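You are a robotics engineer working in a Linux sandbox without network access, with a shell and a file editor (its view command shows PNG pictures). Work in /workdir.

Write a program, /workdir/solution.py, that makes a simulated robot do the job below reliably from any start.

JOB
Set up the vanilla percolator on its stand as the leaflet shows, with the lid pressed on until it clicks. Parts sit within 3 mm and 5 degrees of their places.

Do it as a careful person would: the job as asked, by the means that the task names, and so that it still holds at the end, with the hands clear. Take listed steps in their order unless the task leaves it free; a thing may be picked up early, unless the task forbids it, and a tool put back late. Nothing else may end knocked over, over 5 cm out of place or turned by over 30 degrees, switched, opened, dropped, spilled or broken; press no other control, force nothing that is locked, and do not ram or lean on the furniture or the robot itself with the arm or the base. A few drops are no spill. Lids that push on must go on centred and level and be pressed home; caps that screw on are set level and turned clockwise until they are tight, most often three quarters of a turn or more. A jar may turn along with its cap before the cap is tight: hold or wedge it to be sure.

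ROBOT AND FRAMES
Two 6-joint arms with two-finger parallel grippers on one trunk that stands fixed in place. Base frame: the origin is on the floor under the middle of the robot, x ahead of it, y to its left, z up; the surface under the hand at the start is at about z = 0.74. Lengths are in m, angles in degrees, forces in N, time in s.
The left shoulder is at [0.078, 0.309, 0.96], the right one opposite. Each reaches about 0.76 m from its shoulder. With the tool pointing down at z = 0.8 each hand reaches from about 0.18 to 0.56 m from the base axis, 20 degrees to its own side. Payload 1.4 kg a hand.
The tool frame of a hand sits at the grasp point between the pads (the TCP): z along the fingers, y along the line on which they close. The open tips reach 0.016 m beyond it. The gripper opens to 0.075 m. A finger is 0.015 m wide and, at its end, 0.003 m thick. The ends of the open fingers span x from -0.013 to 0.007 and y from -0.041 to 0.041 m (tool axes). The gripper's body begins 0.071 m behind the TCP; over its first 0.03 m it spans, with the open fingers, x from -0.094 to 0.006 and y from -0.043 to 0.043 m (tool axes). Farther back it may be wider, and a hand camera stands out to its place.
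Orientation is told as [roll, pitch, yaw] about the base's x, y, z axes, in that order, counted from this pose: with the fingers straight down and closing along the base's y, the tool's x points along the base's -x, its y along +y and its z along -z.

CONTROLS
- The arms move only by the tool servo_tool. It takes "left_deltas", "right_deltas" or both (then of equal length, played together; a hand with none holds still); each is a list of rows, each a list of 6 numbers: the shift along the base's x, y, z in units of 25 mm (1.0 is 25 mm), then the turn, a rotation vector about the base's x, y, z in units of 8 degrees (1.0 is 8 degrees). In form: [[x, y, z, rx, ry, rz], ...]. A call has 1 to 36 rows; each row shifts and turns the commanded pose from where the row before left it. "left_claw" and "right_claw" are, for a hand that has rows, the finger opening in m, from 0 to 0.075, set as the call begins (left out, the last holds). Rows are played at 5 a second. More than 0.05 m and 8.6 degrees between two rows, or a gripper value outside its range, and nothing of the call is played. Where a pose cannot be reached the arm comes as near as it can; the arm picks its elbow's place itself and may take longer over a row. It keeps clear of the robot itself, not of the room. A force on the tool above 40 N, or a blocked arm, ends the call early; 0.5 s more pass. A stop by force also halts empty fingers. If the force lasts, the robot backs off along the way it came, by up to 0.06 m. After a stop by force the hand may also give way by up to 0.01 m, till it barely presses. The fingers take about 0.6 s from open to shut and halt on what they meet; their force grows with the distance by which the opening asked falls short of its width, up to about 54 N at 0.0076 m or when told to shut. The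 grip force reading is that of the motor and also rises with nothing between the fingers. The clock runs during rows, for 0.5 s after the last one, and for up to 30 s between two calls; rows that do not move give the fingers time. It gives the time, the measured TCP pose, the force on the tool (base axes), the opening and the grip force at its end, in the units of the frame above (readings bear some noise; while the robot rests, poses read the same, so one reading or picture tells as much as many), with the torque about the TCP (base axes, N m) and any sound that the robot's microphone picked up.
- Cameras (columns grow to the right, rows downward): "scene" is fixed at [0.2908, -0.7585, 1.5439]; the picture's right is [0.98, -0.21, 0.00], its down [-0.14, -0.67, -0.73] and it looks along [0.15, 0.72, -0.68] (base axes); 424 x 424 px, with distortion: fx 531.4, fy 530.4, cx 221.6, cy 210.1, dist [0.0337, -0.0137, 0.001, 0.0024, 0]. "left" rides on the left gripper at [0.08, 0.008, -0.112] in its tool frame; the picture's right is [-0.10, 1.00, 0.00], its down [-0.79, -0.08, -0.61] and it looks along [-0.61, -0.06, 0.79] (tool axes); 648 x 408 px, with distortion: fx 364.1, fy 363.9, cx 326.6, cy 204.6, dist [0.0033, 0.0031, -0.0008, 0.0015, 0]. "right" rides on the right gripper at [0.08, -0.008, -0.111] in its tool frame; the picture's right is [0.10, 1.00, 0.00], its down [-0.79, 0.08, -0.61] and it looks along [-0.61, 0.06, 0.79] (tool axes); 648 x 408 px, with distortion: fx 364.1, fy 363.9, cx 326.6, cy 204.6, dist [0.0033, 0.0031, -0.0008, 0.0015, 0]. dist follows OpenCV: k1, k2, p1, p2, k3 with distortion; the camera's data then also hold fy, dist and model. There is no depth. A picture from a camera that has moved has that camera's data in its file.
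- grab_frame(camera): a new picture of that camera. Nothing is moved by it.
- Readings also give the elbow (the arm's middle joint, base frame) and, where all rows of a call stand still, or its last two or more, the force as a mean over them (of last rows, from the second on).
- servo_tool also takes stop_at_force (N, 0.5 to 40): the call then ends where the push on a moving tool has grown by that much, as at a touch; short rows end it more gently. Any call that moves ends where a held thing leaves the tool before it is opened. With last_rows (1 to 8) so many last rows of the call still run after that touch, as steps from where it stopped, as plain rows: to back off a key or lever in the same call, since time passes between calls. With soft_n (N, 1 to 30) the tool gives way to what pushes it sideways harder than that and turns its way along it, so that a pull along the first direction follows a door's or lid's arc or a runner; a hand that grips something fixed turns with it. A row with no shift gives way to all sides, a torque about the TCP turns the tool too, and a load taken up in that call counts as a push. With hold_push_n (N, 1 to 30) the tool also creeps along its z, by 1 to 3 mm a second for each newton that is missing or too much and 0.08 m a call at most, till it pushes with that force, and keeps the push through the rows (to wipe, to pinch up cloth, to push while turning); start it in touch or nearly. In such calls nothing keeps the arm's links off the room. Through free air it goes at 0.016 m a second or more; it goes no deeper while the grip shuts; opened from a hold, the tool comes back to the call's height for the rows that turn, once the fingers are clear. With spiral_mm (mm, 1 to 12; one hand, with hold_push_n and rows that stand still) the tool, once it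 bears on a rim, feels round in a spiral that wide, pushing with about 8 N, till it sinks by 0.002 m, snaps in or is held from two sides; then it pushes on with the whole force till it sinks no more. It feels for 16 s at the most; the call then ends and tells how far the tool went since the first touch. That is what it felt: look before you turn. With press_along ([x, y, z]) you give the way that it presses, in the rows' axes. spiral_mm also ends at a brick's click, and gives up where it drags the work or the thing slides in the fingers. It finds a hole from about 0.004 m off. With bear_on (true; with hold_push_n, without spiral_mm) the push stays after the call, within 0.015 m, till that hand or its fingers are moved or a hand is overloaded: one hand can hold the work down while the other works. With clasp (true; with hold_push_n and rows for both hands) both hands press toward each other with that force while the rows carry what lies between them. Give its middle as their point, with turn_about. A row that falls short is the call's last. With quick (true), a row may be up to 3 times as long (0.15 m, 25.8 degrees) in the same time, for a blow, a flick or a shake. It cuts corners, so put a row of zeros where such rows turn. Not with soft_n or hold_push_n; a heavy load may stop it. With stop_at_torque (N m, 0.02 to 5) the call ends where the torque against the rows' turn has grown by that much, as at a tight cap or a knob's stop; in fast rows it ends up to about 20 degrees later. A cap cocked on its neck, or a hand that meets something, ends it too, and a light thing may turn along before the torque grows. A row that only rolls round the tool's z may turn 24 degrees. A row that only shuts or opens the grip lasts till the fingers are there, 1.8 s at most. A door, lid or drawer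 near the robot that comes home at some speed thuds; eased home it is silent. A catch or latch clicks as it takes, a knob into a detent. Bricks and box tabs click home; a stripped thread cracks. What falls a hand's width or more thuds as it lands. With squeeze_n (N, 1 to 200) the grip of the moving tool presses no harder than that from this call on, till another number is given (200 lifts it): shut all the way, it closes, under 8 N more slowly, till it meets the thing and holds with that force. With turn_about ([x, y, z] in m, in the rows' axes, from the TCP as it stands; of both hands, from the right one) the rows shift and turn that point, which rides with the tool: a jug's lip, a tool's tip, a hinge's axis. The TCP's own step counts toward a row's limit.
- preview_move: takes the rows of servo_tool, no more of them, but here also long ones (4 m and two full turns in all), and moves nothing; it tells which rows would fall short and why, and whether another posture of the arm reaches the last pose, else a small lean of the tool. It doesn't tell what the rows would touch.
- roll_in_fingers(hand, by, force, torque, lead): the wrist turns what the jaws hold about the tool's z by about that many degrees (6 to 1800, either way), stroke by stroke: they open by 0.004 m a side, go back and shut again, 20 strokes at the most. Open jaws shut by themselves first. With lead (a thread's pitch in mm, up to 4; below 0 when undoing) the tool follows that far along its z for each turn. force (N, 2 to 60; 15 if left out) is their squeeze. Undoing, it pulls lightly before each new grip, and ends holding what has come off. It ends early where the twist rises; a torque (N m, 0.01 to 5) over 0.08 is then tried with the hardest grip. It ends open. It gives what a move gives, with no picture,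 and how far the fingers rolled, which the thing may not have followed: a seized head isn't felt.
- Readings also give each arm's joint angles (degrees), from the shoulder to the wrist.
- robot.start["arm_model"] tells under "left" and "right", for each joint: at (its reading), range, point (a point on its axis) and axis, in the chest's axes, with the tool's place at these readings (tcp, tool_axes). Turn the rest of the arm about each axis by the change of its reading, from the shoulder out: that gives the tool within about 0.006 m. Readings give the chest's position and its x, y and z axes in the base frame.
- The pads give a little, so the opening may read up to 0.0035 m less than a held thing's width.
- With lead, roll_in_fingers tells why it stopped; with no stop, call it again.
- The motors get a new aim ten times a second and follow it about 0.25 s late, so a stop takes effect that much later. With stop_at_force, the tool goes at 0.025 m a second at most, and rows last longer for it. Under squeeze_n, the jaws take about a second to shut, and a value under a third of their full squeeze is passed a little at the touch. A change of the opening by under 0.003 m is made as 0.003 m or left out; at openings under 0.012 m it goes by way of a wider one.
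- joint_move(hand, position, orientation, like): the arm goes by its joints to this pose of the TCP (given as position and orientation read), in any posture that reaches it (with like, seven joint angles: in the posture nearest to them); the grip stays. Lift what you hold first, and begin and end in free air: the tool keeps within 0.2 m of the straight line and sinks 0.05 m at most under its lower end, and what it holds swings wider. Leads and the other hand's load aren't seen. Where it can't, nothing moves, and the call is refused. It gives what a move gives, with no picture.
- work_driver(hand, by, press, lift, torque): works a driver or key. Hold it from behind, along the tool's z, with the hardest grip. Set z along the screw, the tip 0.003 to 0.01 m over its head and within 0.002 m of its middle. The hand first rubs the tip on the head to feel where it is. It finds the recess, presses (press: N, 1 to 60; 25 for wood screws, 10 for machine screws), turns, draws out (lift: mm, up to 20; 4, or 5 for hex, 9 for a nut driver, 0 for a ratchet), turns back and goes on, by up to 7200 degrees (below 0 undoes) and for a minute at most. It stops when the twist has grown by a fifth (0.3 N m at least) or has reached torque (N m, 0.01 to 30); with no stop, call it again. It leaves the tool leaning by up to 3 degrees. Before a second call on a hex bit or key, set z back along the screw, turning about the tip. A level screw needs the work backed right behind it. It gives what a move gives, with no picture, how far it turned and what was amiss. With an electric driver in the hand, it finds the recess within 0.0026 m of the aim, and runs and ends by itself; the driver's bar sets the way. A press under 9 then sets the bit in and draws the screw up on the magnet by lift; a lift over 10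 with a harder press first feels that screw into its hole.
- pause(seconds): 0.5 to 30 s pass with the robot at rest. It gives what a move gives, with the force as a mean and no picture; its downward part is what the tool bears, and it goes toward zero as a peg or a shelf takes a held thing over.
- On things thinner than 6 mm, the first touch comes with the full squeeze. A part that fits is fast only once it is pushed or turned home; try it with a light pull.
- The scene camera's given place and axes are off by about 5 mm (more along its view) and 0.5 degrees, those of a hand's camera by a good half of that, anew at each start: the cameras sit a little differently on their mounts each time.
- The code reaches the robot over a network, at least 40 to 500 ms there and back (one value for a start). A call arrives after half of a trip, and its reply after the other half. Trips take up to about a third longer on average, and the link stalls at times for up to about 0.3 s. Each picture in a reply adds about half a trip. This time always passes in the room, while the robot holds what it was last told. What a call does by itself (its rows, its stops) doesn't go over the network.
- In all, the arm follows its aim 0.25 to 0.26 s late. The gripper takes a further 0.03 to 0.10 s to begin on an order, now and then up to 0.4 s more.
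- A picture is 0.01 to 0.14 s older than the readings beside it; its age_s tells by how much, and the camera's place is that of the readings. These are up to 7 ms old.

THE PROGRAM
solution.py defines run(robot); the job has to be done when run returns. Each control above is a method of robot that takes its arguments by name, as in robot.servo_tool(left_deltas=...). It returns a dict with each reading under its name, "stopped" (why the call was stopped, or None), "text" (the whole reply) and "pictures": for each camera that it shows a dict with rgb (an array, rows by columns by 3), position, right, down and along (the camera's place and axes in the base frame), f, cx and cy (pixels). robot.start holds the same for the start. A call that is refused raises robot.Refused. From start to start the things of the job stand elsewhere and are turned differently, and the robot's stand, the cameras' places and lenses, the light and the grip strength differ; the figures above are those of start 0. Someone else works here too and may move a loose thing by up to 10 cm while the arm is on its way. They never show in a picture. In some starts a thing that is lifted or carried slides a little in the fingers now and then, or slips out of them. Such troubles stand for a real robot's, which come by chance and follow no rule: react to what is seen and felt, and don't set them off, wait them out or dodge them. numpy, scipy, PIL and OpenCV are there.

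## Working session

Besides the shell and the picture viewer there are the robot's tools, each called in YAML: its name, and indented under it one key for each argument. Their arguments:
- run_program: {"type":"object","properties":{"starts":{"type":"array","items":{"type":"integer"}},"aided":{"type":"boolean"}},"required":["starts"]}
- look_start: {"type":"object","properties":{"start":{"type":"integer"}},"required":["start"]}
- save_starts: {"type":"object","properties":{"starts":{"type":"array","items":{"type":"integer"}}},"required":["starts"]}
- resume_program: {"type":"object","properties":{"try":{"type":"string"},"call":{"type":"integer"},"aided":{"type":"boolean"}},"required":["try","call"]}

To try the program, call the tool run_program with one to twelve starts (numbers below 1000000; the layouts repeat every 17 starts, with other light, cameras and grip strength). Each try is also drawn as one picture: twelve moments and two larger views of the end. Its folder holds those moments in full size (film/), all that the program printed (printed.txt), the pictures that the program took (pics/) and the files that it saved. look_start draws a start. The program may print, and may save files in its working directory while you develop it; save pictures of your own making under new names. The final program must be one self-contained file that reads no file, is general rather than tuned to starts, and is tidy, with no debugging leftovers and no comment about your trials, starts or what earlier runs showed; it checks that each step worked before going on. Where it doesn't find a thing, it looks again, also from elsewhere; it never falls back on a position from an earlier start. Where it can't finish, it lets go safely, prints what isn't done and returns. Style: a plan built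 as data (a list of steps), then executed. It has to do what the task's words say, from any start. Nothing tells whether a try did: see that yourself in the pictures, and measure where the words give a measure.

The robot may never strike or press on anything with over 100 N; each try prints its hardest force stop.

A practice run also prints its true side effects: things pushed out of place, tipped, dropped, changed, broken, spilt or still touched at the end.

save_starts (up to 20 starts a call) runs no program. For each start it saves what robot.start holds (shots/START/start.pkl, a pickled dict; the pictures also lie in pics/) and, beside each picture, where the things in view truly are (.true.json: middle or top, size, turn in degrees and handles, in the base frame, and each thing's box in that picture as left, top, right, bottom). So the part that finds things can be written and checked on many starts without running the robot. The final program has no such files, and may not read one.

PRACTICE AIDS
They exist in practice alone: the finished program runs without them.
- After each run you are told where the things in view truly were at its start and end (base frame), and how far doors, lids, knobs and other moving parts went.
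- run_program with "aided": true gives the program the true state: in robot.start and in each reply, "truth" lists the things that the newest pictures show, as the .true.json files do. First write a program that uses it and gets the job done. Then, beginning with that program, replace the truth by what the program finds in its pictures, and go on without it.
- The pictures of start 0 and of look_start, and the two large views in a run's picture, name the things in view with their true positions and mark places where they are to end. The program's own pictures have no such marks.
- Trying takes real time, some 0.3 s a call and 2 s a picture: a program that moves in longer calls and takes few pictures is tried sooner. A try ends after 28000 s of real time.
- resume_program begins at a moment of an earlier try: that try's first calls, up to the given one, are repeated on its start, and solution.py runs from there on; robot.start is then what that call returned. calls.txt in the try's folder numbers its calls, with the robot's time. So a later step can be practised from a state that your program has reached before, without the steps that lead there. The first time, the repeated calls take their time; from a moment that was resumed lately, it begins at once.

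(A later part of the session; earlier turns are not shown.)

View /workdir/pics/z.png

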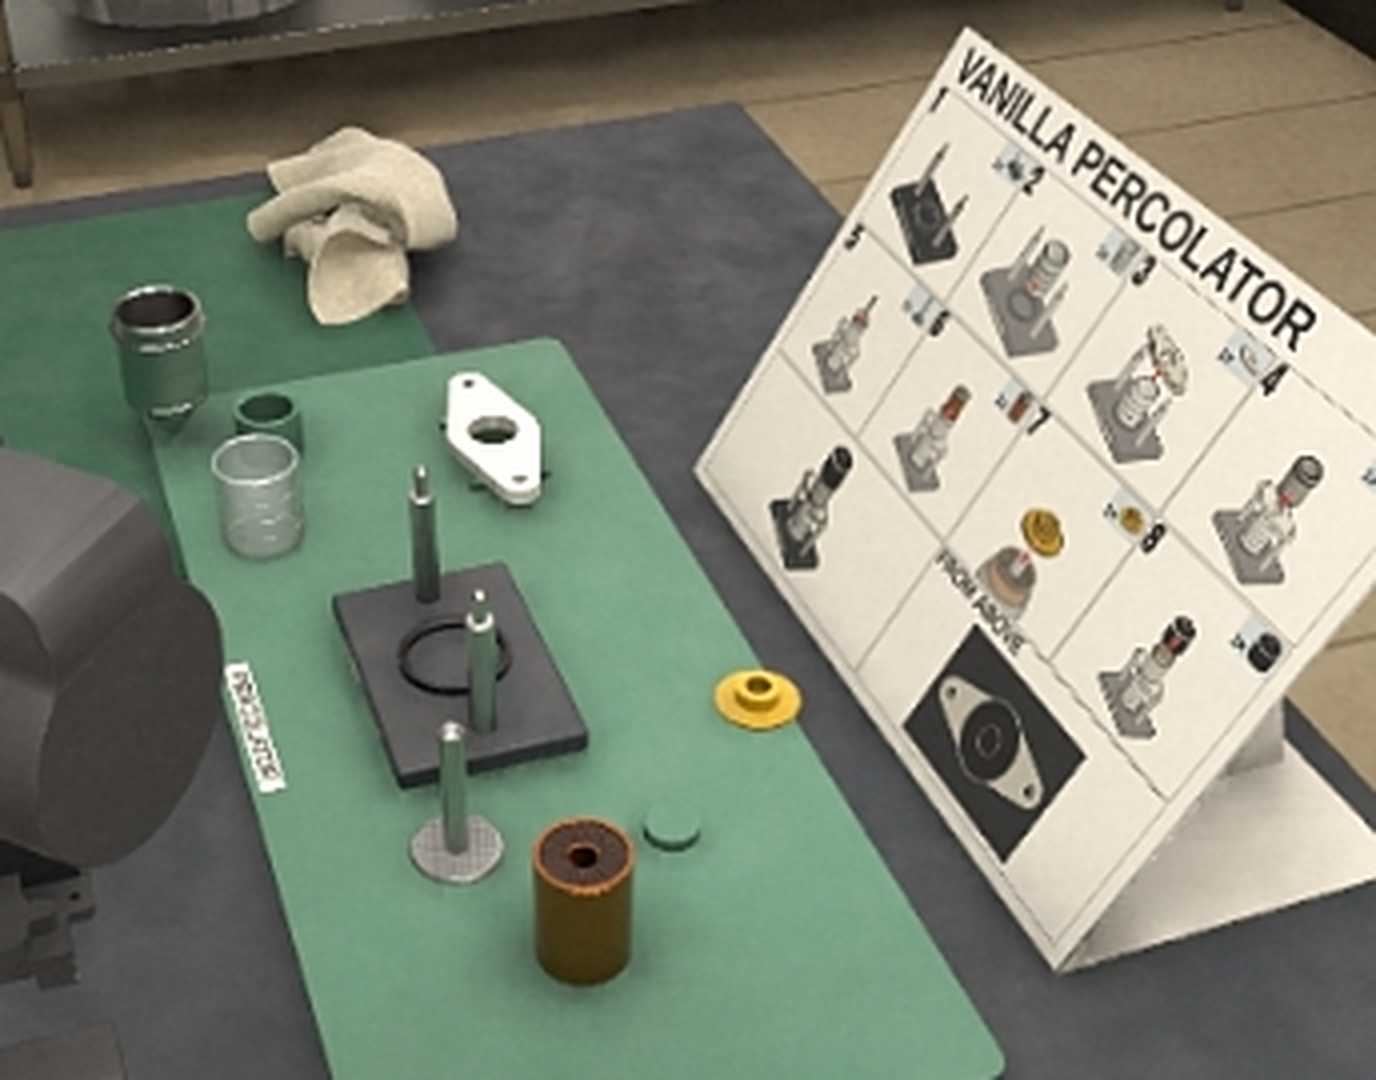

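```bash
cd /workdir; mkdir -p dev; cat > dev/base.py <<'E'
import numpy as np, pickle, os, time, sys
from scipy.spatial.transform import Rotation as Rot
R0=np.diag([-1.,1,-1])
def rpy2R(o): return Rot.from_euler('xyz',o,degrees=True).as_matrix()@R0
def R2rpy(R): return Rot.from_matrix(R@R0).as_euler('xyz',degrees=True)
class X:
    def __init__(s,robot):
        s.r=robot; s.last=robot.start; s.log=[]
        s.cmd={h:(np.array(robot.start[h+'_position']),rpy2R(robot.start[h+'_orientation'])) for h in('left','right')}
    def pose(s,h): return np.array(s.last[h+'_position']),rpy2R(s.last[h+'_orientation'])
    def move(s,h,p,o,claw=None,step=0.03,astep=7,hold=1,**k):
        p0,Ra=s.cmd[h]; R=rpy2R(o); p=np.array(p,float)
        rv=Rot.from_matrix(R@Ra.T).as_rotvec(degrees=True)
        n=int(max(1,np.ceil(np.linalg.norm(p-p0)/step),np.ceil(np.linalg.norm(rv)/astep)))
        rows=[list((p-p0)/n/0.025)+list(rv/n/8)]*n+[[0]*6]*hold
        a={h+'_deltas':[[float(v) for v in r] for r in rows]}
        if claw is not None: a[h+'_claw']=claw
        t=time.time()
        r=s.r.servo_tool(**a,**k); s.last=r; s.cmd[h]=(p,R)
        print('move',h,p,o,'->',r[h+'_position'],r[h+'_orientation'],'F',r[h+'_wrist_force'],r['stopped'],'t',r['time'],'pics',list(r.get('pictures',{})),'real',round(time.time()-t,2))
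        return r
    def snap(s,c,tag=''):
        t=time.time()
        r=s.r.grab_frame(camera=c)
        s.log.append(dict(tag=tag,cam=c,r=r,last={k:v for k,v in s.last.items() if k!='pictures'}))
        print('snap',c,tag,round(time.time()-t,2))
        return r
    def save(s): pickle.dump(s.log,open('log.pkl','wb'))
E
cat dev/base.py > solution.py; cat >> solution.py <<'E'
def run(robot):
    print(os.getcwd(), os.listdir('.'), os.path.exists('/workdir/dev'), sys.version, os.cpu_count())
    x=X(robot)
    r=x.move('left',[0.45,0.1,1.0],[0,0,0])
    print(r['text']); print({k:(v if k not in('pictures','text') else '') for k,v in r.items()})
    r=x.snap('left','a'); print(r['text'], list(r))
    x.move('left',[0.55,0.06,0.98],[0,-35,0]); x.snap('left','leaf')
    x.move('left',[0.60,0.06,0.95],[0,-35,0]); x.snap('left','leaf')
    x.move('left',[0.60,-0.04,0.95],[0,-35,0]); x.snap('left','leaf')
    x.move('left',[0.60,-0.14,0.95],[0,-35,0]); x.snap('left','leaf')
    x.move('left',[0.5,-0.04,0.95],[0,20,0]); x.snap('left','top')
    x.move('left',[0.5,0.16,0.9],[0,20,0]); x.snap('left','top')
    x.move('left',[0.3,0.35,0.97],[0,0,0])
    x.move('right',[0.45,-0.3,0.97],[0,0,0]); x.snap('right','top')
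    x.move('right',[0.48,-0.3,0.87],[0,0,0]); x.snap('right','top')
    x.move('right',[0.5,-0.04,0.9],[0,0,0]); x.snap('right','top')
    x.save()
E
```

```text
(no output)
```

run_program:
  starts: [0]
  aided: true

```text
start 0: the program ran to its end; ended at 21 s after 21 calls; force stops 0; side effects: none; picture: runs/003_start0/film.png
truly, at the start (base frame, m): receiving beaker middle [0.451, 0.122, 0.776], turned 178.0 degrees; bridge plate middle [0.59, 0.16, 0.76], turned -90.0 degrees; percolator body middle [0.41, 0.236, 0.793], turned 57.0 degrees; stemmed sieve middle [0.363, -0.121, 0.784], turned 8.0 degrees; vanilla basket middle [0.445, -0.334, 0.78], turned 131.0 degrees; spreader disc middle [0.641, 0.0, 0.754], turned 124.0 degrees; percolator lid middle [0.542, -0.32, 0.776], turned 77.0 degrees; tape dispenser middle [0.3, -0.6, 0.936], turned 90.0 degrees; cheesecloth middle [0.58, 0.459, 0.768], its own corners [[0.564, 0.44, 0.749], [0.523, 0.351, 0.744], [0.556, 0.523, 0.77], [0.62, 0.607, 0.741]], 21% lying open; packing slip middle [0.37, -0.87, 0.9], turned 90.0 degrees
truly, at the end (base frame, m): receiving beaker middle [0.451, 0.122, 0.776], turned 178.0 degrees; bridge plate middle [0.59, 0.16, 0.76], turned -90.0 degrees; percolator body middle [0.41, 0.236, 0.793], turned 57.0 degrees; stemmed sieve middle [0.363, -0.121, 0.784], turned 8.0 degrees; vanilla basket middle [0.445, -0.334, 0.78], turned 131.0 degrees; spreader disc middle [0.641, 0.0, 0.754], turned 124.0 degrees; percolator lid middle [0.542, -0.32, 0.776], turned 77.0 degrees; percolator stand middle [0.51, -0.04, 0.799], turned -90.0 degrees; percolator board middle [0.53, -0.04, 0.76], turned -90.0 degrees; cheesecloth middle [0.58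, 0.459, 0.768], its own corners [[0.564, 0.44, 0.749], [0.523, 0.351, 0.744], [0.556, 0.523, 0.77], [0.62, 0.607, 0.741]], 21% lying open; percolator leaflet middle [0.799, -0.011, 0.873], turned -88.0 degrees
 [0.748, 0.805]}, {'name': 'tape dispenser', 'centre': [0.3, -0.6, 0.936], 'size': [0.15, 0.058, 0.072], 'yaw': 90.0, 'tilt': 0, 'foot_top_z': [0.9, 0.972]}, {'name': 'percolator stand', 'centre': [0.51, -0.04, 0.799], 'size': [0.15, 0.1, 0.103], 'yaw': -90.0, 'tilt': 0, 'foot_top_z': [0.748, 0.851]}, {'name': 'percolator board', 'centre': [0.53, -0.04, 0.76], 'size': [0.64, 0.28, 0.04], 'yaw': -90.0, 'tilt': 0, 'foot_top_z': [0.74, 0.78]}, {'name': 'cheesecloth', 'centre': [0.58, 0.459, 0.768], 'corners': [[0.62, 0.607, 0.741], [0.535, 0.569, 0.744], [0.523, 0.351, 0.744], [0.632, 0.399, 0.766]], 'top_z': 0.815, 'own_corners': [[0.564, 0.44, 0.749], [0.523, 0.351, 0.744], [0.556, 0.523, 0.77], [0.62, 0.607, 0.741]], 'lies_open': 0.21}, {'name': 'packing slip', 'centre': [0.37, -0.87, 0.9], 'size': [0.216, 0.279, 0.0], 'yaw': 90.0, 'tilt': 0, 'foot_top_z': [0.9, 0.9]}], 'pictures': ''}
snap left a 0.68
taken ['stopped', 'text', 'taken', 'truth', 'pictures']
move left [0.55 0.06 0.98] [0, -35, 0] -> [0.5082, 0.1428, 0.9699] [-0.1, -34.4, 0.1] F [1.1, 0.9, 0.0] None t 4.4 pics [] real 1.24
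snap left leaf 0.84
move left [0.6  0.06 0.95] [0, -35, 0] -> [0.5575, 0.1424, 0.9443] [0.0, -35.2, 0.1] F [0.7, -0.5, 0.2] None t 5.6 pics [] real 0.83
snap left leaf 0.81
move left [ 0.6  -0.04  0.95] [0, -35, 0] -> [0.5579, 0.0436, 0.9455] [-0.2, -35.3, 0.0] F [-2.3, 1.8, -1.0] None t 7.2 pics [] real 1.17
snap left leaf 0.66
move left [ 0.6  -0.14  0.95] [0, -35, 0] -> [0.5552, 0.0039, 0.935] [0.8, -34.0, -0.6] F [-0.1, -0.6, 0.4] None t 8.3 pics [] real 0.73
snap left leaf 0.62
move left [ 0.5  -0.04  0.95] [0, 20, 0] -> [0.5542, 0.0039, 0.9441] [-0.1, -34.3, -0.1] F [-3.2, 1.4, 1.0] None t 9.1 pics [] real 0.53
snap left top 0.55
move left [0.5  0.16 0.9 ] [0, 20, 0] -> [0.5545, 0.2052, 0.8891] [0.1, -33.9, 0.1] F [1.9, -1.0, 0.1] None t 11.3 pics [] real 1.43
snap left top 0.78
move left [0.3  0.35 0.97] [0, 0, 0] -> [0.3556, 0.3952, 0.963] [0.6, -54.1, -0.2] F [0.7, 0.7, 0.6] None t 14.2 pics [] real 1.87
move right [ 0.45 -0.3   0.97] [0, 0, 0] -> [0.4484, -0.3002, 0.972] [0.2, 0.0, 0.2] F [-2.6, -0.6, -1.3] None t 16.9 pics [] real 2.12
snap right top 0.95
move right [ 0.48 -0.3   0.87] [0, 0, 0] -> [0.4802, -0.2994, 0.8731] [0.2, -0.2, 0.1] F [-0.4, -0.9, 0.2] None t 18.6 pics [] real 1.29
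snap right top 0.61
move right [ 0.5  -0.04  0.9 ] [0, 0, 0] -> [0.4851, -0.1283, 0.8827] [-0.2, 2.0, 0.3] F [1.2, 0.4, 0.4] None t 20.6 pics [] real 1.46
snap right top 0.59
```

```bash
cd /workdir; ls -R runs/003_start0 | head -60; cut -c1-900 runs/003_start0/printed.txt | head -40; cat runs/003_start0/calls.txt | cut -c1-300
```

```text
runs/003_start0:
calls.txt
film
film.png
log.pkl
pics
printed.txt
solution.py

runs/003_start0/film:
00_0s.png
01_0s.png
02_6s.png
03_6s.png
04_6s.png
05_11s.png
06_11s.png
07_17s.png
08_17s.png
09_17s.png
10_21s.png
11_21s.png

runs/003_start0/pics:
000_left.json
000_left.png
000_right.json
000_right.png
000_scene.json
000_scene.png
002_left.json
002_left.png
004_left.json
004_left.png
007_left.json
007_left.png
009_left.json
009_left.png
011_left.json
011_left.png
013_left.json
013_left.png
016_left.json
016_left.png
020_right.json
020_right.png
022_right.json
022_right.png
024_right.json
024_right.png
/workdir/runs/003_start0 ['.link', 'solution.py', 'printed.txt', 'pics'] True 3.13.15 (main, Aug  5 2026, 12:25:43) [GCC 15.3.0] 2
move left [0.45 0.1  1.  ] [0, 0, 0] -> [0.4077, 0.1834, 0.994] [-0.2, -0.5, 0.1] F [-4.7, 1.8, -1.7] None t 2.5 pics [] real 1.79
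time: 2.5
left_position: [0.4077, 0.1834, 0.994]
left_orientation: [-0.2, -0.5, 0.1]
left_wrist_force: [-4.7, 1.8, -1.7]
left_moment: [-0.03, -0.01, -0.06]
left_grip_width: 0.0749
left_gripper_force: 0.1
left_joint angles: [16.5, 31.9, 0.0, 60.2, 87.3, 90.0, 16.6]
left_elbow: [0.213, 0.2552, 1.1839]
left hand out of reach, approached as far as the arm can: row 10 (row 10: joint 4 at its end (1 is at the shoulder); short by 0.006 m and 0.0 degrees)
right_position: [0.2388, -0.4946, 0.9708]
right_orientation: [-0.9, 0.0, -0.3]
right_wrist_force: [-0.3, -0.3, 0.3]
right_moment: [0.01, 0.01, 0.02]
right_grip_width: 0.0749
right_gripper_force: 0.0
right_joint angles: [-40.8, 4.6, 0.0, 101.9, 72.9, 90.7, -40.5]
right_elbow: [0.091, -0.3268, 1.2229]
left joints allow a turn about the tool's z of: [140.0, -100.0]
chest position: [-0.0001, 0.0002, 0.9601]
chest axes: [[1.0, 0.0, 0.0], [0.0, 1.0, 0.0], [0.0, 0.0, 1.0]]
{'stopped': None, 'text': '', 'time': 2.5, 'left_position': [0.4077, 0.1834, 0.994], 'left_orientation': [-0.2, -0.5, 0.1], 'left_wrist_force': [-4.7, 1.8, -1.7], 'left_moment': [-0.03, -0.01, -0.06], 'left_grip_width': 0.0749, 'left_gripper_force': 0.1, 'left_joint angles': [16.5, 31.9, 0.0, 60.2, 87.3, 90.0, 16.6], 'left_elbow': [0.213, 0.2552, 1.1839], 'left hand out of reach, approached as far as the arm can': 'row 10 (row 10: joint 4 at its end (1 is at the shoulder); short by 0.006 m and 0.0 degrees)', 'right_position': [0.2388, -0.4946, 0.9708], 'right_orientation': [-0.9, 0.0, -0.3], 'right_wrist_force': [-0.3, -0.3, 0.3], 'right_moment': [0.01, 0.01, 0.02], 'right_grip_width': 0.0749, 'right_gripper_force': 0.0, 'right_joint angles': [-40.8, 4.6, 0.0, 101.9, 72.9, 90.7, -40.5], 'right_elbow': [0.091, -0.3268, 1.2229], "left joints allow a turn about the tool's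 z of": [140.0, -10
snap left a 0.68
taken ['stopped', 'text', 'taken', 'truth', 'pictures']
move left [0.55 0.06 0.98] [0, -35, 0] -> [0.5082, 0.1428, 0.9699] [-0.1, -34.4, 0.1] F [1.1, 0.9, 0.0] None t 4.4 pics [] real 1.24
snap left leaf 0.84
move left [0.6  0.06 0.95] [0, -35, 0] -> [0.5575, 0.1424, 0.9443] [0.0, -35.2, 0.1] F [0.7, -0.5, 0.2] None t 5.6 pics [] real 0.83
snap left leaf 0.81
move left [ 0.6  -0.04  0.95] [0, -35, 0] -> [0.5579, 0.0436, 0.9455] [-0.2, -35.3, 0.0] F [-2.3, 1.8, -1.0] None t 7.2 pics [] real 1.17
snap left leaf 0.66
move left [ 0.6  -0.14  0.95] [0, -35, 0] -> [0.5552, 0.0039, 0.935] [0.8, -34.0, -0.6] F [-0.1, -0.6, 0.4] None t 8.3 pics [] real 0.73
snap left leaf 0.62
move left [ 0.5  -0.04  0.95] [0, 20, 0] -> [0.5542, 0.0039, 0.9441] [-0.1, -34.3, -0.1] F [-3.2, 1.4, 1.0] None t 9.1 pics [] real 0.53
snap left top 0.55
move left [0.5  0.16 0.9 ] [0, 20, 0] -> [0.5545, 0.2052, 0.8891] [0.1, -33.9, 0.1] F [1.9, -1.0, 0.1] None t 11.3 pics [] real 1.43
snap left top 0.78
move left [0.3  0.35 0.97] [0, 0, 0] -> [0.3556, 0.3952, 0.963] [0.6, -54.1, -0.2] F [0.7, 0.7, 0.6] None t 14.2 pics [] real 1.87
move right [ 0.45 -0.3   0.97] [0, 0, 0] -> [0.4484, -0.3002, 0.972] [0.2, 0.0, 0.2] F [-2.6, -0.6, -1.3] None t 16.9 pics [] real 2.12
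1 2.5 s servo_tool
2 2.6 s grab_frame
3 4.4 s servo_tool
4 4.4 s grab_frame
5 5.6 s servo_tool
6 5.7 s grab_frame
7 7.2 s servo_tool
8 7.3 s grab_frame
9 8.3 s servo_tool
10 8.3 s grab_frame
11 9.1 s servo_tool
12 9.2 s grab_frame
13 11.3 s servo_tool
14 11.4 s grab_frame
15 14.2 s servo_tool
16 16.9 s servo_tool
17 17.0 s grab_frame
18 18.6 s servo_tool
19 18.6 s grab_frame
20 20.6 s servo_tool
21 20.6 s grab_frame
```

View /workdir/runs/003_start0/film.png

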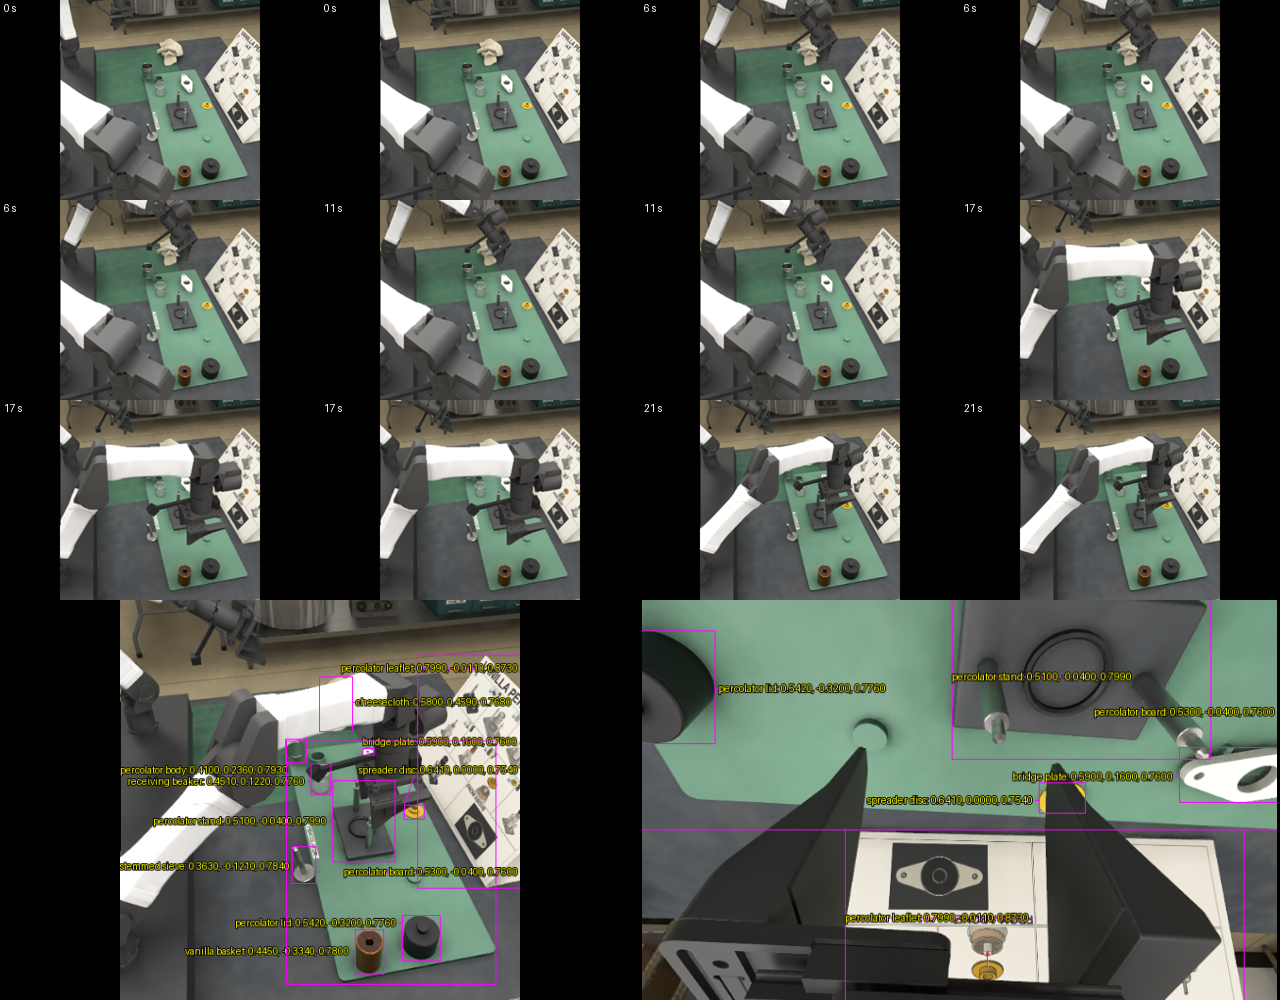

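```bash
cd /workdir; cat > dev/mont.py <<'E'
import sys
from PIL import Image, ImageDraw
def mont(files,out,cols=2,scale=1.0,rot=False,labels=None):
    ims=[f if isinstance(f,Image.Image) else (Image.open(f).convert('RGB') if isinstance(f,str) else Image.fromarray(f)) for f in files]
    if rot: ims=[i.rotate(180) for i in ims]
    if scale!=1: ims=[i.resize((int(i.width*scale),int(i.height*scale)),Image.LANCZOS) for i in ims]
    w=max(i.width for i in ims); h=max(i.height for i in ims)
    rows=(len(ims)+cols-1)//cols
    W=Image.new('RGB',(w*cols,h*rows))
    for k,i in enumerate(ims):
        W.paste(i,(w*(k%cols),h*(k//cols)))
        t=labels[k] if labels else (files[k].split('/')[-1] if isinstance(files[k],str) else str(k))
        ImageDraw.Draw(W).text((w*(k%cols)+3,h*(k//cols)+2),str(t),fill=(255,255,0))
    W.save(out)
if __name__=='__main__':
    mont(sys.argv[4:],sys.argv[1],int(sys.argv[2]),float(sys.argv[3]))
E
python3 -c "
import sys; sys.path.insert(0,'dev')
from mont import mont
p='runs/003_start0/pics/'
mont([p+f for f in ['002_left.png','007_left.png','009_left.png','011_left.png','020_right.png','022_right.png']],'pics/m.png',2,1,rot=True)"
```

```text
(no output)
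```

View /workdir/pics/m.png

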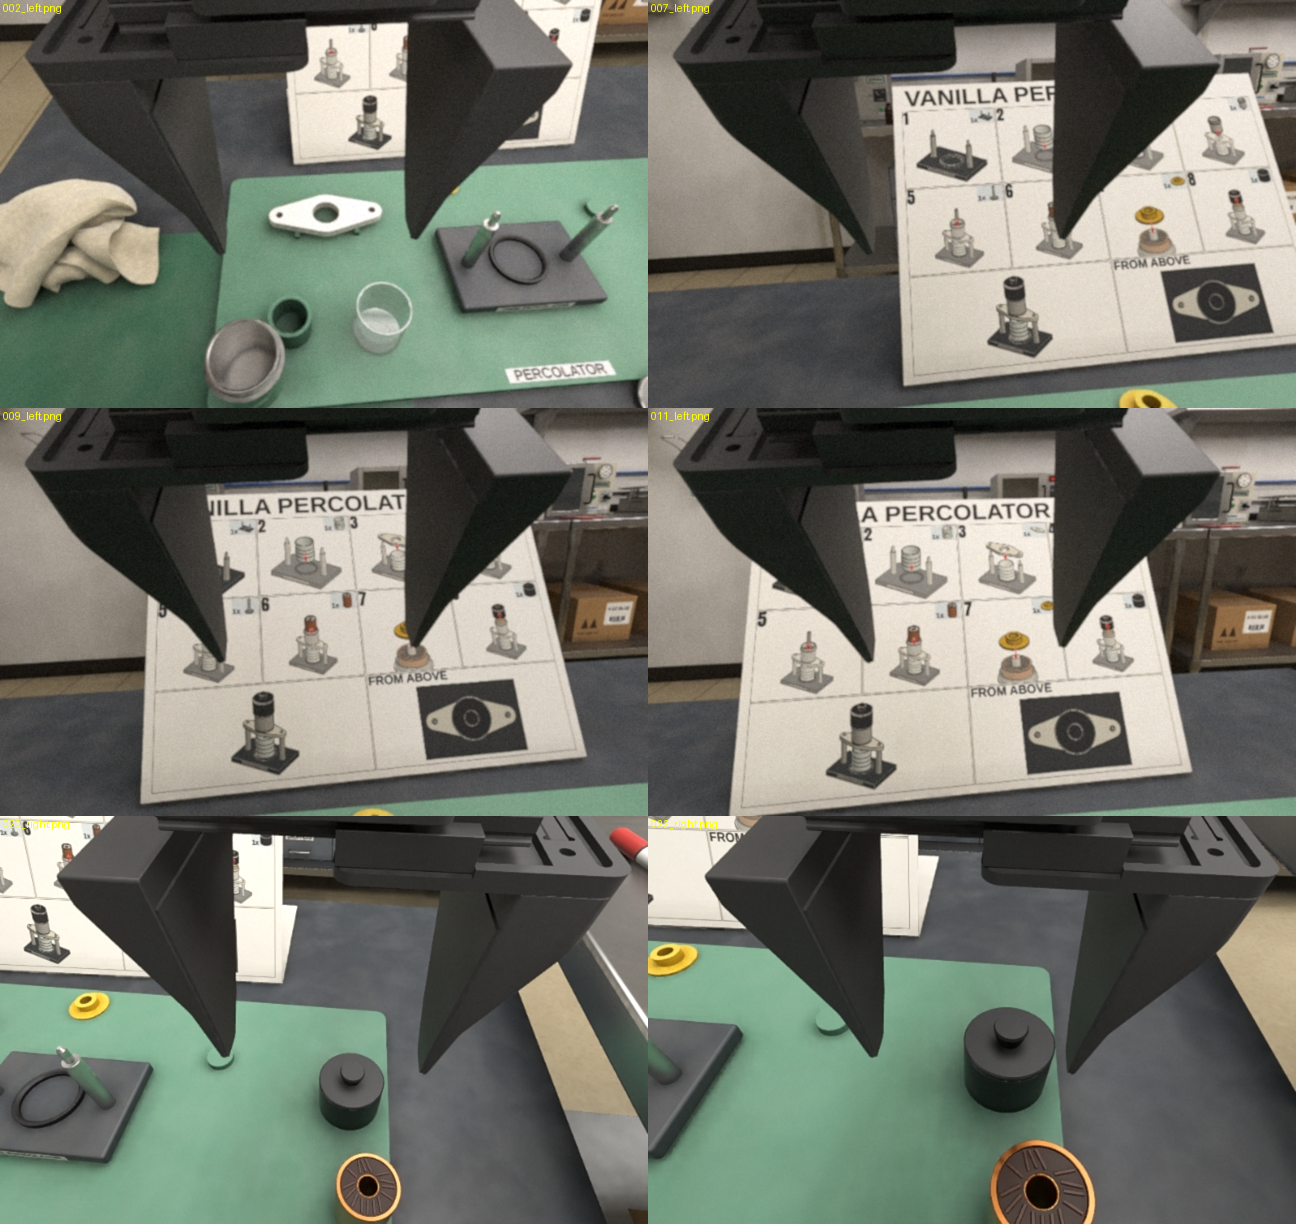

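```bash
cd /workdir; cat > dev/kin.py <<'E'
import numpy as np, pickle
from scipy.spatial.transform import Rotation as Rot
def rot(a,deg):
    a=np.asarray(a,float); t=np.radians(deg); K=np.array([[0,-a[2],a[1]],[a[2],0,-a[0]],[-a[1],a[0],0]])
    return np.eye(3)+np.sin(t)*K+(1-np.cos(t))*K@K
class Arm:
    def __init__(s,start,h):
        m=start['arm_model'][h]; s.keep=[0,1,3,4,5,6]
        s.at=np.array(m['at'])[s.keep]; s.rng=np.array(m['range'])[s.keep]
        c=np.array(start['chest position'])
        s.pt=np.array(m['point'])[s.keep]+c; s.ax=np.array(m['axis'])[s.keep]; s.ax/=np.linalg.norm(s.ax,axis=1)[:,None]
        s.tcp=np.array(m['tcp'])+c; s.R=Rot.from_matrix(np.array(m['tool_axes']).T).as_matrix()
    def fk(s,q,full=False):
        R=np.eye(3); t=np.zeros(3); P=[];A=[]
        for i in range(6):
            p=R@s.pt[i]+t; a=R@s.ax[i]; P.append(p);A.append(a)
            Q=rot(a,q[i]-s.at[i]); R=Q@R; t=Q@(t-p)+p
        if full: return R@s.tcp+t,R@s.R,np.array(P),np.array(A)
        return R@s.tcp+t,R@s.R
    def ik(s,p,R,q0=None,it=40):
        q=np.array(s.at if q0 is None else q0,float)
        for k in range(it):
            pp,RR,P,A=s.fk(q,True)
            e=np.r_[p-pp,0.2*Rot.from_matrix(R@RR.T).as_rotvec()]
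            if np.linalg.norm(e)<1e-5: break
            J=np.vstack([np.cross(A,pp-P).T,0.2*A.T])
            dq=np.degrees(np.linalg.solve(J.T@J+1e-5*np.eye(6),J.T@e))
            dq*=min(1,20/np.abs(dq).max())
            q=np.clip(q+dq,s.rng[:,0],s.rng[:,1])
        return q,np.linalg.norm(e)
E
python3 - <<'E'
import sys; sys.path.insert(0,'dev')
from kin import *
from base import rpy2R
np.set_printoptions(precision=4,suppress=True,linewidth=160)
st=pickle.load(open('shots/0/start.pkl','rb'))
L=pickle.load(open('runs/003_start0/log.pkl','rb'))
A={h:Arm(st,h) for h in('left','right')}
for e in L:
    h=e['cam']; q=np.array(e['last'][h+'_joint angles'])[[0,1,3,4,5,6]]
    p,R=A[h].fk(q); print(h,q,p-e['last'][h+'_position'],Rot.from_matrix(R@rpy2R(e['last'][h+'_orientation']).T).as_rotvec(degrees=True))
for h in A:
    p,R,P,Ax=A[h].fk([0,0,90,0,90,0],True); print(h,p,R,P,Ax,sep='\n')
a=A['right']
print('max radius from joint-1 axis, tool tilted radially outward')
for tilt in [0,10,20,30,45,60,75,90]:
    row=[]
    for z in [0.755,0.8,0.85,0.9,0.95,1.0,1.05]:
        q=a.fk and np.array([0,10,90,60,90,0.]); ok=[]
        for r in np.arange(0.15,0.8,0.01):
            q,e=a.ik(np.array([0.06+r,-0.3,z]),rpy2R([0,-tilt,0]),q)
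            if e<1e-3: ok.append(r)
        row.append(f'{min(ok):.2f}-{max(ok):.2f}' if ok else '--')
    print(tilt,row)
E
```

```text
left [16.5 31.9 60.2 87.3 90.  16.6] [0.0004 0.0005 0.0005] [ 0.0278 -0.0768  0.0103]
left [ 21.9  24.4  80.7  42.4 102.2  18.4] [0.0002 0.0004 0.0003] [ 0.0498 -0.0796  0.0242]
left [ 19.8  35.1  70.6  40.7 101.4  16.5] [-0.0002  0.0006  0.0004] [ 0.034  -0.0669  0.0724]
left [ 30.3  48.8  46.8  52.9 106.7  25.5] [-0.0002  0.      0.    ] [-0.0597  0.0529 -0.0051]
left [ 34.2  65.1  17.5  68.5 108.7  28.9] [-0.0001 -0.0002  0.0001] [ 0.0284  0.0289 -0.0671]
left [ 34.1  64.   17.8  68.7 108.3  29.1] [-0.      0.0002 -0.0005] [0.0372 0.0229 0.0083]
left [12.2 33.2 86.  27.5 97.  10.3] [-0.0001  0.0008  0.0004] [ 0.0299 -0.0463  0.0837]
right [-0.1 38.4 55.  86.6 89.8 -0.3] [-0.0004  0.      0.0001] [ 0.0012 -0.0023 -0.0016]
right [ 0.  46.8 63.  69.9 89.8 -0.1] [0.0003 0.0001 0.0007] [ 0.0009 -0.1016 -0.0016]
right [20.  65.8 25.7 90.4 89.5 19.6] [-0.0004  0.0003  0.0006] [ 0.0361 -0.0428  0.0861]
left
[0.5652 0.3002 1.24  ]
[[ 0.     -0.      1.    ]
 [-0.0001  1.      0.    ]
 [-1.     -0.0001  0.    ]]
[[0.0599 0.3002 0.9192]
 [0.0799 0.3002 0.9601]
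 [0.0799 0.3002 1.2241]
 [0.3249 0.3001 1.2841]
 [0.3989 0.3002 1.3236]
 [0.4342 0.3002 1.2841]]
[[ 0.  0. -1.]
 [-0.  1.  0.]
 [-0.  1. -0.]
 [-0.  1.  0.]
 [-0. -0.  1.]
 [-1. -0. -0.]]
right
[ 0.5652 -0.2998  1.2402]
[[ 0.  0.  1.]
 [-0.  1. -0.]
 [-1. -0.  0.]]
[[ 0.0599 -0.2998  0.9192]
 [ 0.0799 -0.2997  0.9601]
 [ 0.0799 -0.2998  1.2241]
 [ 0.3249 -0.2998  1.2841]
 [ 0.3989 -0.2998  1.3236]
 [ 0.4342 -0.2999  1.2841]]
[[ 0.      0.      1.    ]
 [ 0.      1.      0.    ]
 [ 0.      1.     -0.    ]
 [ 0.      1.      0.    ]
 [ 0.0001  0.0001 -1.    ]
 [ 1.     -0.      0.0001]]
max radius from joint-1 axis, tool tilted radially outward
0 ['0.15-0.49', '0.15-0.48', '0.15-0.47', '0.15-0.45', '0.15-0.41', '0.15-0.35', '--']
10 ['0.15-0.53', '0.15-0.52', '0.15-0.51', '0.15-0.50', '0.15-0.47', '0.15-0.43', '0.15-0.36']
20 ['0.15-0.57', '0.15-0.57', '0.15-0.56', '0.15-0.54', '0.15-0.52', '0.15-0.49', '0.15-0.45']
30 ['0.19-0.61', '0.15-0.61', '0.15-0.60', '0.15-0.59', '0.15-0.57', '0.15-0.54', '0.15-0.50']
45 ['0.25-0.67', '0.24-0.67', '0.15-0.66', '0.15-0.65', '0.15-0.63', '0.15-0.61', '0.15-0.58']
60 ['0.32-0.72', '0.30-0.72', '0.28-0.72', '0.18-0.71', '0.16-0.70', '0.15-0.68', '0.15-0.65']
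75 ['--', '0.42-0.75', '0.34-0.75', '0.32-0.75', '0.22-0.74', '0.19-0.73', '0.15-0.71']
90 ['--', '--', '--', '0.47-0.77', '--', '0.28-0.77', '0.22-0.75']
```

```bash
cd /workdir; cat > solution.py <<'E'
import sys; sys.path.insert(0,'/workdir/dev')
from base import *
from kin import *
np.set_printoptions(precision=2,suppress=True,linewidth=200)
def run(robot):
    x=X(robot); h='right'
    x.move(h,[0.40,-0.2,0.97],[0,-30,20])
    x.move(h,[0.50,-0.06,0.95],[0,-40,28])
    p0=x.cmd[h][0].copy(); Rc=x.cmd[h][1]
    def rows(rs,tag,**k):
        t=time.time()
        r=robot.servo_tool(right_deltas=[[float(v) for v in np.r_[np.array(d[:3])/25,np.array(d[3:] if len(d)>3 else [0,0,0])/8]] for d in rs],**k)
        for d in rs: x.cmd[h][0][:]+=np.array(d[:3])/1000
        p=np.array(r[h+'_position'])
        print(tag,'cmd',(x.cmd[h][0]-p0)*1e3,'err',(p-x.cmd[h][0])*1e3,'rot',Rot.from_matrix(rpy2R(r[h+'_orientation'])@Rc.T).as_rotvec(degrees=True),'F',r[h+'_wrist_force'],r[h+'_joint angles'],r['time'],round(time.time()-t,2))
    for i in range(2): rows([[0,0,0]],'zero')
    for ax in range(3):
        e=np.eye(3)[ax]
        for i in range(5): rows([e*1.5],'+%d'%ax)
        for i in range(5): rows([-e*1.5],'-%d'%ax)
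    for rep in range(3):
        for v in ([1,1,1],[1,-1,-1]):
            v=np.array(v,float)
            A=[8,-7,6,-5,4,-3,2,-1,0]; rs=[(b-a)*v for a,b in zip([0]+A[:-1],A)]
            rows(rs,'dither')
    for rep in range(3):
        rows([[0,0,20]],'up'); rows([[0,0,-5]]*4,'down')
    for rep in range(2):
        rows([[20,0,0]],'x'); rows([[-5,0,0]]*4,'back')
        rows([[-20,0,0]],'x'); rows([[5,0,0]]*4,'back')
    r=robot.pause(seconds=3); print(r['text'])
    r=robot.preview_move(right_deltas=[[4,0,0,0,0,0],[4,0,0,0,0,0]]); print(r['text'])
E
```

```text
(no output)
```

run_program:
  starts: [0,17]

```text
start 0: the program ran to its end; ended at 62 s after 56 calls; force stops 0; side effects: none; picture: runs/004_start0/film.png
truly, at the start (base frame, m): receiving beaker middle [0.451, 0.122, 0.776], turned 178.0 degrees; bridge plate middle [0.59, 0.16, 0.76], turned -90.0 degrees; percolator body middle [0.41, 0.236, 0.793], turned 57.0 degrees; stemmed sieve middle [0.363, -0.121, 0.784], turned 8.0 degrees; vanilla basket middle [0.445, -0.334, 0.78], turned 131.0 degrees; spreader disc middle [0.641, 0.0, 0.754], turned 124.0 degrees; percolator lid middle [0.542, -0.32, 0.776], turned 77.0 degrees; tape dispenser middle [0.3, -0.6, 0.936], turned 90.0 degrees; cheesecloth middle [0.58, 0.459, 0.768], its own corners [[0.564, 0.44, 0.749], [0.523, 0.351, 0.744], [0.556, 0.523, 0.77], [0.62, 0.607, 0.741]], 21% lying open; packing slip middle [0.37, -0.87, 0.9], turned 90.0 degrees
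truly, at the end (base frame, m): receiving beaker middle [0.451, 0.122, 0.776], turned 178.0 degrees; bridge plate middle [0.59, 0.16, 0.76], turned -90.0 degrees; percolator body middle [0.41, 0.236, 0.793], turned 57.0 degrees; stemmed sieve middle [0.363, -0.121, 0.784], turned 8.0 degrees; vanilla basket middle [0.445, -0.334, 0.78], turned 131.0 degrees; spreader disc middle [0.641, 0.0, 0.754], turned 124.0 degrees; percolator lid middle [0.542, -0.32, 0.776], turned 77.0 degrees; percolator stand middle [0.51, -0.04, 0.799], turned -90.0 degrees; percolator board middle [0.53, -0.04, 0.76], turned -90.0 degrees; percolator leaflet middle [0.799, -0.011, 0.873], turned -88.0 degrees; cheesecloth middle [0.58, 0.459, 0.768], its own corners [[0.564, 0.44, 0.749], [0.523, 0.351, 0.744], [0.556, 0.523, 0.77], [0.62, 0.607, 0.741]], 21% lying open
.7 -0.8  3.2] rot [-0.14 -0.07 -0.03] F [0.0, 1.3, 1.1] [28.7, 24.5, 0.0, 87.2, 28.3, 90.6, 0.5] 47.6 0.89
up cmd [-0.  0. 20.] err [-0.9  0.1 -2. ] rot [-0.37  0.37  0.07] F [-4.5, -2.1, -1.2] [28.8, 24.6, 0.0, 83.4, 32.4, 90.6, 0.5] 48.4 0.49
down cmd [-0.  0.  0.] err [ 0.4 -1.3  3.6] rot [-0.07 -0.04 -0.06] F [-1.7, -0.8, -0.5] [28.6, 24.7, 0.0, 86.9, 28.4, 90.5, 0.5] 49.8 0.86
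x cmd [20.  0.  0.] err [-1.5 -2.  -1.1] rot [-0.16  0.14 -0.16] F [-1.9, -0.3, 1.7] [27.4, 28.5, 0.0, 82.1, 29.6, 89.8, -0.4] 50.5 0.67
back cmd [-0.  0.  0.] err [ 0.2 -1.5 -2.4] rot [-0.35  0.49  0.14] F [3.3, 1.0, 0.6] [28.5, 25.3, 0.0, 87.1, 28.2, 90.3, 0.2] 51.8 0.8
x cmd [-20.   0.   0.] err [ 0.4 -0.7 -0.4] rot [-0.3   0.4   0.24] F [3.8, 1.9, 1.0] [29.9, 21.3, 0.0, 92.2, 26.9, 91.1, 1.3] 52.6 0.45
back cmd [-0.  0.  0.] err [-0.9 -0.7  1.5] rot [-0.07 -0.04 -0.16] F [-3.5, -2.2, 0.2] [28.8, 24.5, 0.0, 87.5, 27.9, 90.7, 0.7] 53.9 0.79
x cmd [20.  0.  0.] err [-0.7 -1.3 -0.1] rot [-0.11  0.05 -0.16] F [-4.0, -1.4, -1.8] [27.5, 28.6, 0.0, 81.8, 29.6, 89.9, -0.3] 54.7 0.45
back cmd [-0.  0.  0.] err [ 1.1 -1.9 -2.4] rot [-0.35  0.49  0.04] F [5.7, 3.1, 1.3] [28.4, 25.4, 0.0, 86.9, 28.3, 90.3, 0.2] 56.0 0.78
x cmd [-20.   0.   0.] err [ 1.1 -0.5 -2.6] rot [-0.3   0.4   0.24] F [2.8, 1.4, 1.2] [29.9, 21.6, 0.0, 92.3, 26.6, 91.1, 1.2] 56.8 0.71
back cmd [-0.  0.  0.] err [-1.5  1.   1.3] rot [-0.07 -0.04 -0.16] F [-2.1, -1.0, -1.1] [29.0, 24.6, 0.0, 87.5, 27.9, 90.8, 0.8] 58.1 0.86
time: 61.7
left_position: [0.2823, 0.4319, 0.9714]
left_orientation: [0.8, -0.1, 0.1]
left_wrist_force: [0.4, -0.9, -0.1]
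left_mean force: [0.12, 0.11, 0.03]
left_moment: [0.03, 0.01, 0.0]
left_grip_width: 0.0749
left_gripper_force: 0.0
left_joint angles: [-26.0, 5.1, 0.0, 101.3, 73.2, 90.7, -25.9]
left_elbow: [0.099, 0.319, 1.2231]
right_position: [0.4986, -0.059, 0.9515]
right_orientation: [-0.1, -40.1, 27.9]
right_wrist_force: [-1.5, -1.2, -1.0]
right_mean force: [-1.35, -0.56, -0.55]
right_moment: [-0.04, -0.01, -0.02]
right_grip_width: 0.0749
right_gripper_force: 0.1
right_joint angles: [29.0, 24.6, 0.0, 87.4, 27.9, 90.8, 0.8]
right_elbow: [0.1729, -0.2369, 1.2001]
chest position: [-0.0001, 0.0002, 0.9601]
chest axes: [[1.0, 0.0, 0.0], [0.0, 1.0, 0.0], [0.0, 0.0, 1.0]]
right hand would fall short: row 2 (row 2: the arm is stretched; short by 0.075 m and 0.0 degrees; no clear posture reaches the last pose from here; it does with the tool turned by [14.0, -26.0, 0.0] degrees about the base axes)

start 17: the program ran to its end; ended at 70 s after 56 calls; force stops 0; side effects: none; picture: runs/004_start17/film.png
truly, at the start (base frame, m): receiving beaker middle [0.451, 0.122, 0.776], turned 178.0 degrees; bridge plate middle [0.59, 0.16, 0.76], turned -90.0 degrees; percolator body middle [0.41, 0.236, 0.793], turned 57.0 degrees; stemmed sieve middle [0.363, -0.121, 0.784], turned 8.0 degrees; vanilla basket middle [0.445, -0.334, 0.78], turned 131.0 degrees; spreader disc middle [0.641, 0.0, 0.754], turned 124.0 degrees; percolator lid middle [0.542, -0.32, 0.776], turned 77.0 degrees; tape dispenser middle [0.3, -0.6, 0.936], turned 90.0 degrees; stapler arm middle [0.51, -0.609, 0.941], turned to -0.0 degrees (shut 0.0, open 9.0); stapler middle [0.51, -0.61, 0.916], turned 80.0 degrees; cheesecloth middle [0.58, 0.459, 0.768], its own corners [[0.564,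 0.44, 0.749], [0.523, 0.351, 0.744], [0.556, 0.523, 0.77], [0.62, 0.607, 0.741]], 21% lying open; packing slip middle [0.37, -0.87, 0.9], turned 90.0 degrees
truly, at the end (base frame, m): receiving beaker middle [0.451, 0.122, 0.776], turned 178.0 degrees; bridge plate middle [0.59, 0.16, 0.76], turned -90.0 degrees; percolator body middle [0.41, 0.236, 0.793], turned 57.0 degrees; stemmed sieve middle [0.363, -0.121, 0.784], turned 8.0 degrees; vanilla basket middle [0.445, -0.334, 0.78], turned 131.0 degrees; spreader disc middle [0.641, 0.0, 0.754], turned 124.0 degrees; percolator lid middle [0.542, -0.32, 0.776], turned 77.0 degrees; percolator stand middle [0.51, -0.04, 0.799], turned -90.0 degrees; percolator board middle [0.53, -0.04, 0.76], turned -90.0 degrees; percolator leaflet middle [0.799, -0.011, 0.873], turned -88.0 degrees; cheesecloth middle [0.58, 0.459, 0.768], its own corners [[0.564, 0.44, 0.749], [0.523, 0.351, 0.744], [0.556, 0.523, 0.77], [0.62, 0.607, 0.741]], 21% lying open
truly, parts that move: stapler arm turns from 0 (shut) to 9 (open) degrees: -0 at the start, -0 to -0 on the way, -0 at the end
d [-0.  0.  0.] err [0.2 0.1 2.4] rot [0. 0. 0.] F [2.4, -0.2, 0.7] [28.7, 24.8, 0.0, 86.9, 28.2, 90.5, 0.6] 54.3 1.14
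up cmd [-0.  0. 20.] err [-0.1 -1.6 -5.9] rot [-0.33  0.62 -0.1 ] F [-2.4, -1.9, -1.8] [28.5, 24.8, 0.0, 83.9, 32.0, 90.4, 0.5] 55.2 0.66
down cmd [-0.  0.  0.] err [ 1.6 -1.1  4. ] rot [ 0.09 -0.18 -0.2 ] F [4.2, 3.4, 1.7] [28.5, 24.8, 0.0, 86.7, 28.3, 90.4, 0.5] 56.7 1.0
x cmd [20.  0.  0.] err [-1.9 -1.2 -0.2] rot [ 0.02  0.12 -0.14] F [-6.1, -2.5, -1.4] [27.5, 28.5, 0.0, 82.0, 29.6, 89.8, -0.2] 57.6 0.6
back cmd [-0.  0.  0.] err [ 2.  -0.6 -1.4] rot [-0.19  0.35  0.1 ] F [2.6, 1.0, 0.9] [28.4, 25.5, 0.0, 86.5, 28.3, 90.2, 0.3] 59.1 0.99
x cmd [-20.   0.   0.] err [ 1.9 -0.6 -0.2] rot [-0.12  0.39  0.16] F [3.1, 1.3, 0.8] [29.8, 21.6, 0.0, 91.8, 27.0, 91.0, 1.3] 60.0 0.81
back cmd [-0.  0.  0.] err [-0.5  0.9  1.6] rot [ 0.09 -0.18 -0.3 ] F [-2.5, -0.2, -1.2] [28.9, 24.7, 0.0, 87.4, 27.8, 90.7, 0.9] 61.5 1.01
x cmd [20.  0.  0.] err [-0.8  0.   0.2] rot [ 0.05 -0.09 -0.3 ] F [-4.6, -2.1, -0.6] [27.6, 28.7, 0.0, 81.7, 29.5, 89.9, -0.1] 62.4 0.61
back cmd [-0.  0.  0.] err [ 1.6 -0.1 -2.4] rot [-0.19  0.35  0.  ] F [3.7, 1.6, -0.3] [28.6, 25.6, 0.0, 86.7, 28.2, 90.3, 0.4] 63.9 0.97
x cmd [-20.   0.   0.] err [ 1.8  0.6 -2.3] rot [-0.12  0.39  0.16] F [2.6, 1.2, 1.0] [29.9, 21.8, 0.0, 92.0, 26.6, 91.1, 1.4] 64.8 0.59
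back cmd [-0.  0.  0.] err [0.9 1.1 0.9] rot [ 0.11 -0.05 -0.24] F [-2.1, -1.4, -1.8] [28.8, 25.0, 0.0, 87.1, 27.8, 90.7, 0.9] 66.3 1.14
time: 70.0
left_position: [0.2829, 0.4327, 0.9705]
left_orientation: [0.8, -0.1, 0.1]
left_wrist_force: [0.0, 0.2, 0.4]
left_mean force: [-0.03, 0.0, 0.01]
left_moment: [0.02, -0.04, 0.0]
left_grip_width: 0.075
left_gripper_force: 0.0
left_joint angles: [-26.0, 5.2, 0.0, 101.3, 73.0, 90.7, -26.0]
left_elbow: [0.1003, 0.3189, 1.223]
right_position: [0.501, -0.0589, 0.9511]
right_orientation: [0.0, -40.2, 27.7]
right_wrist_force: [-0.8, 0.0, -1.1]
right_mean force: [-1.65, -0.43, -0.45]
right_moment: [0.02, -0.02, -0.02]
right_grip_width: 0.075
right_gripper_force: 0.0
right_joint angles: [28.8, 25.0, 0.0, 87.1, 27.8, 90.7, 0.9]
right_elbow: [0.175, -0.2371, 1.199]
chest position: [0.0001, 0.0001, 0.9599]
chest axes: [[1.0, 0.0, 0.0], [0.0, 1.0, 0.0], [0.0, 0.0, 1.0]]
right hand would fall short: row 2 (row 2: the arm is stretched; short by 0.075 m and 0.0 degrees; no clear posture reaches the last pose from here; it does with the tool turned by [14.0, -26.0, 0.0] degrees about the base axes)
```

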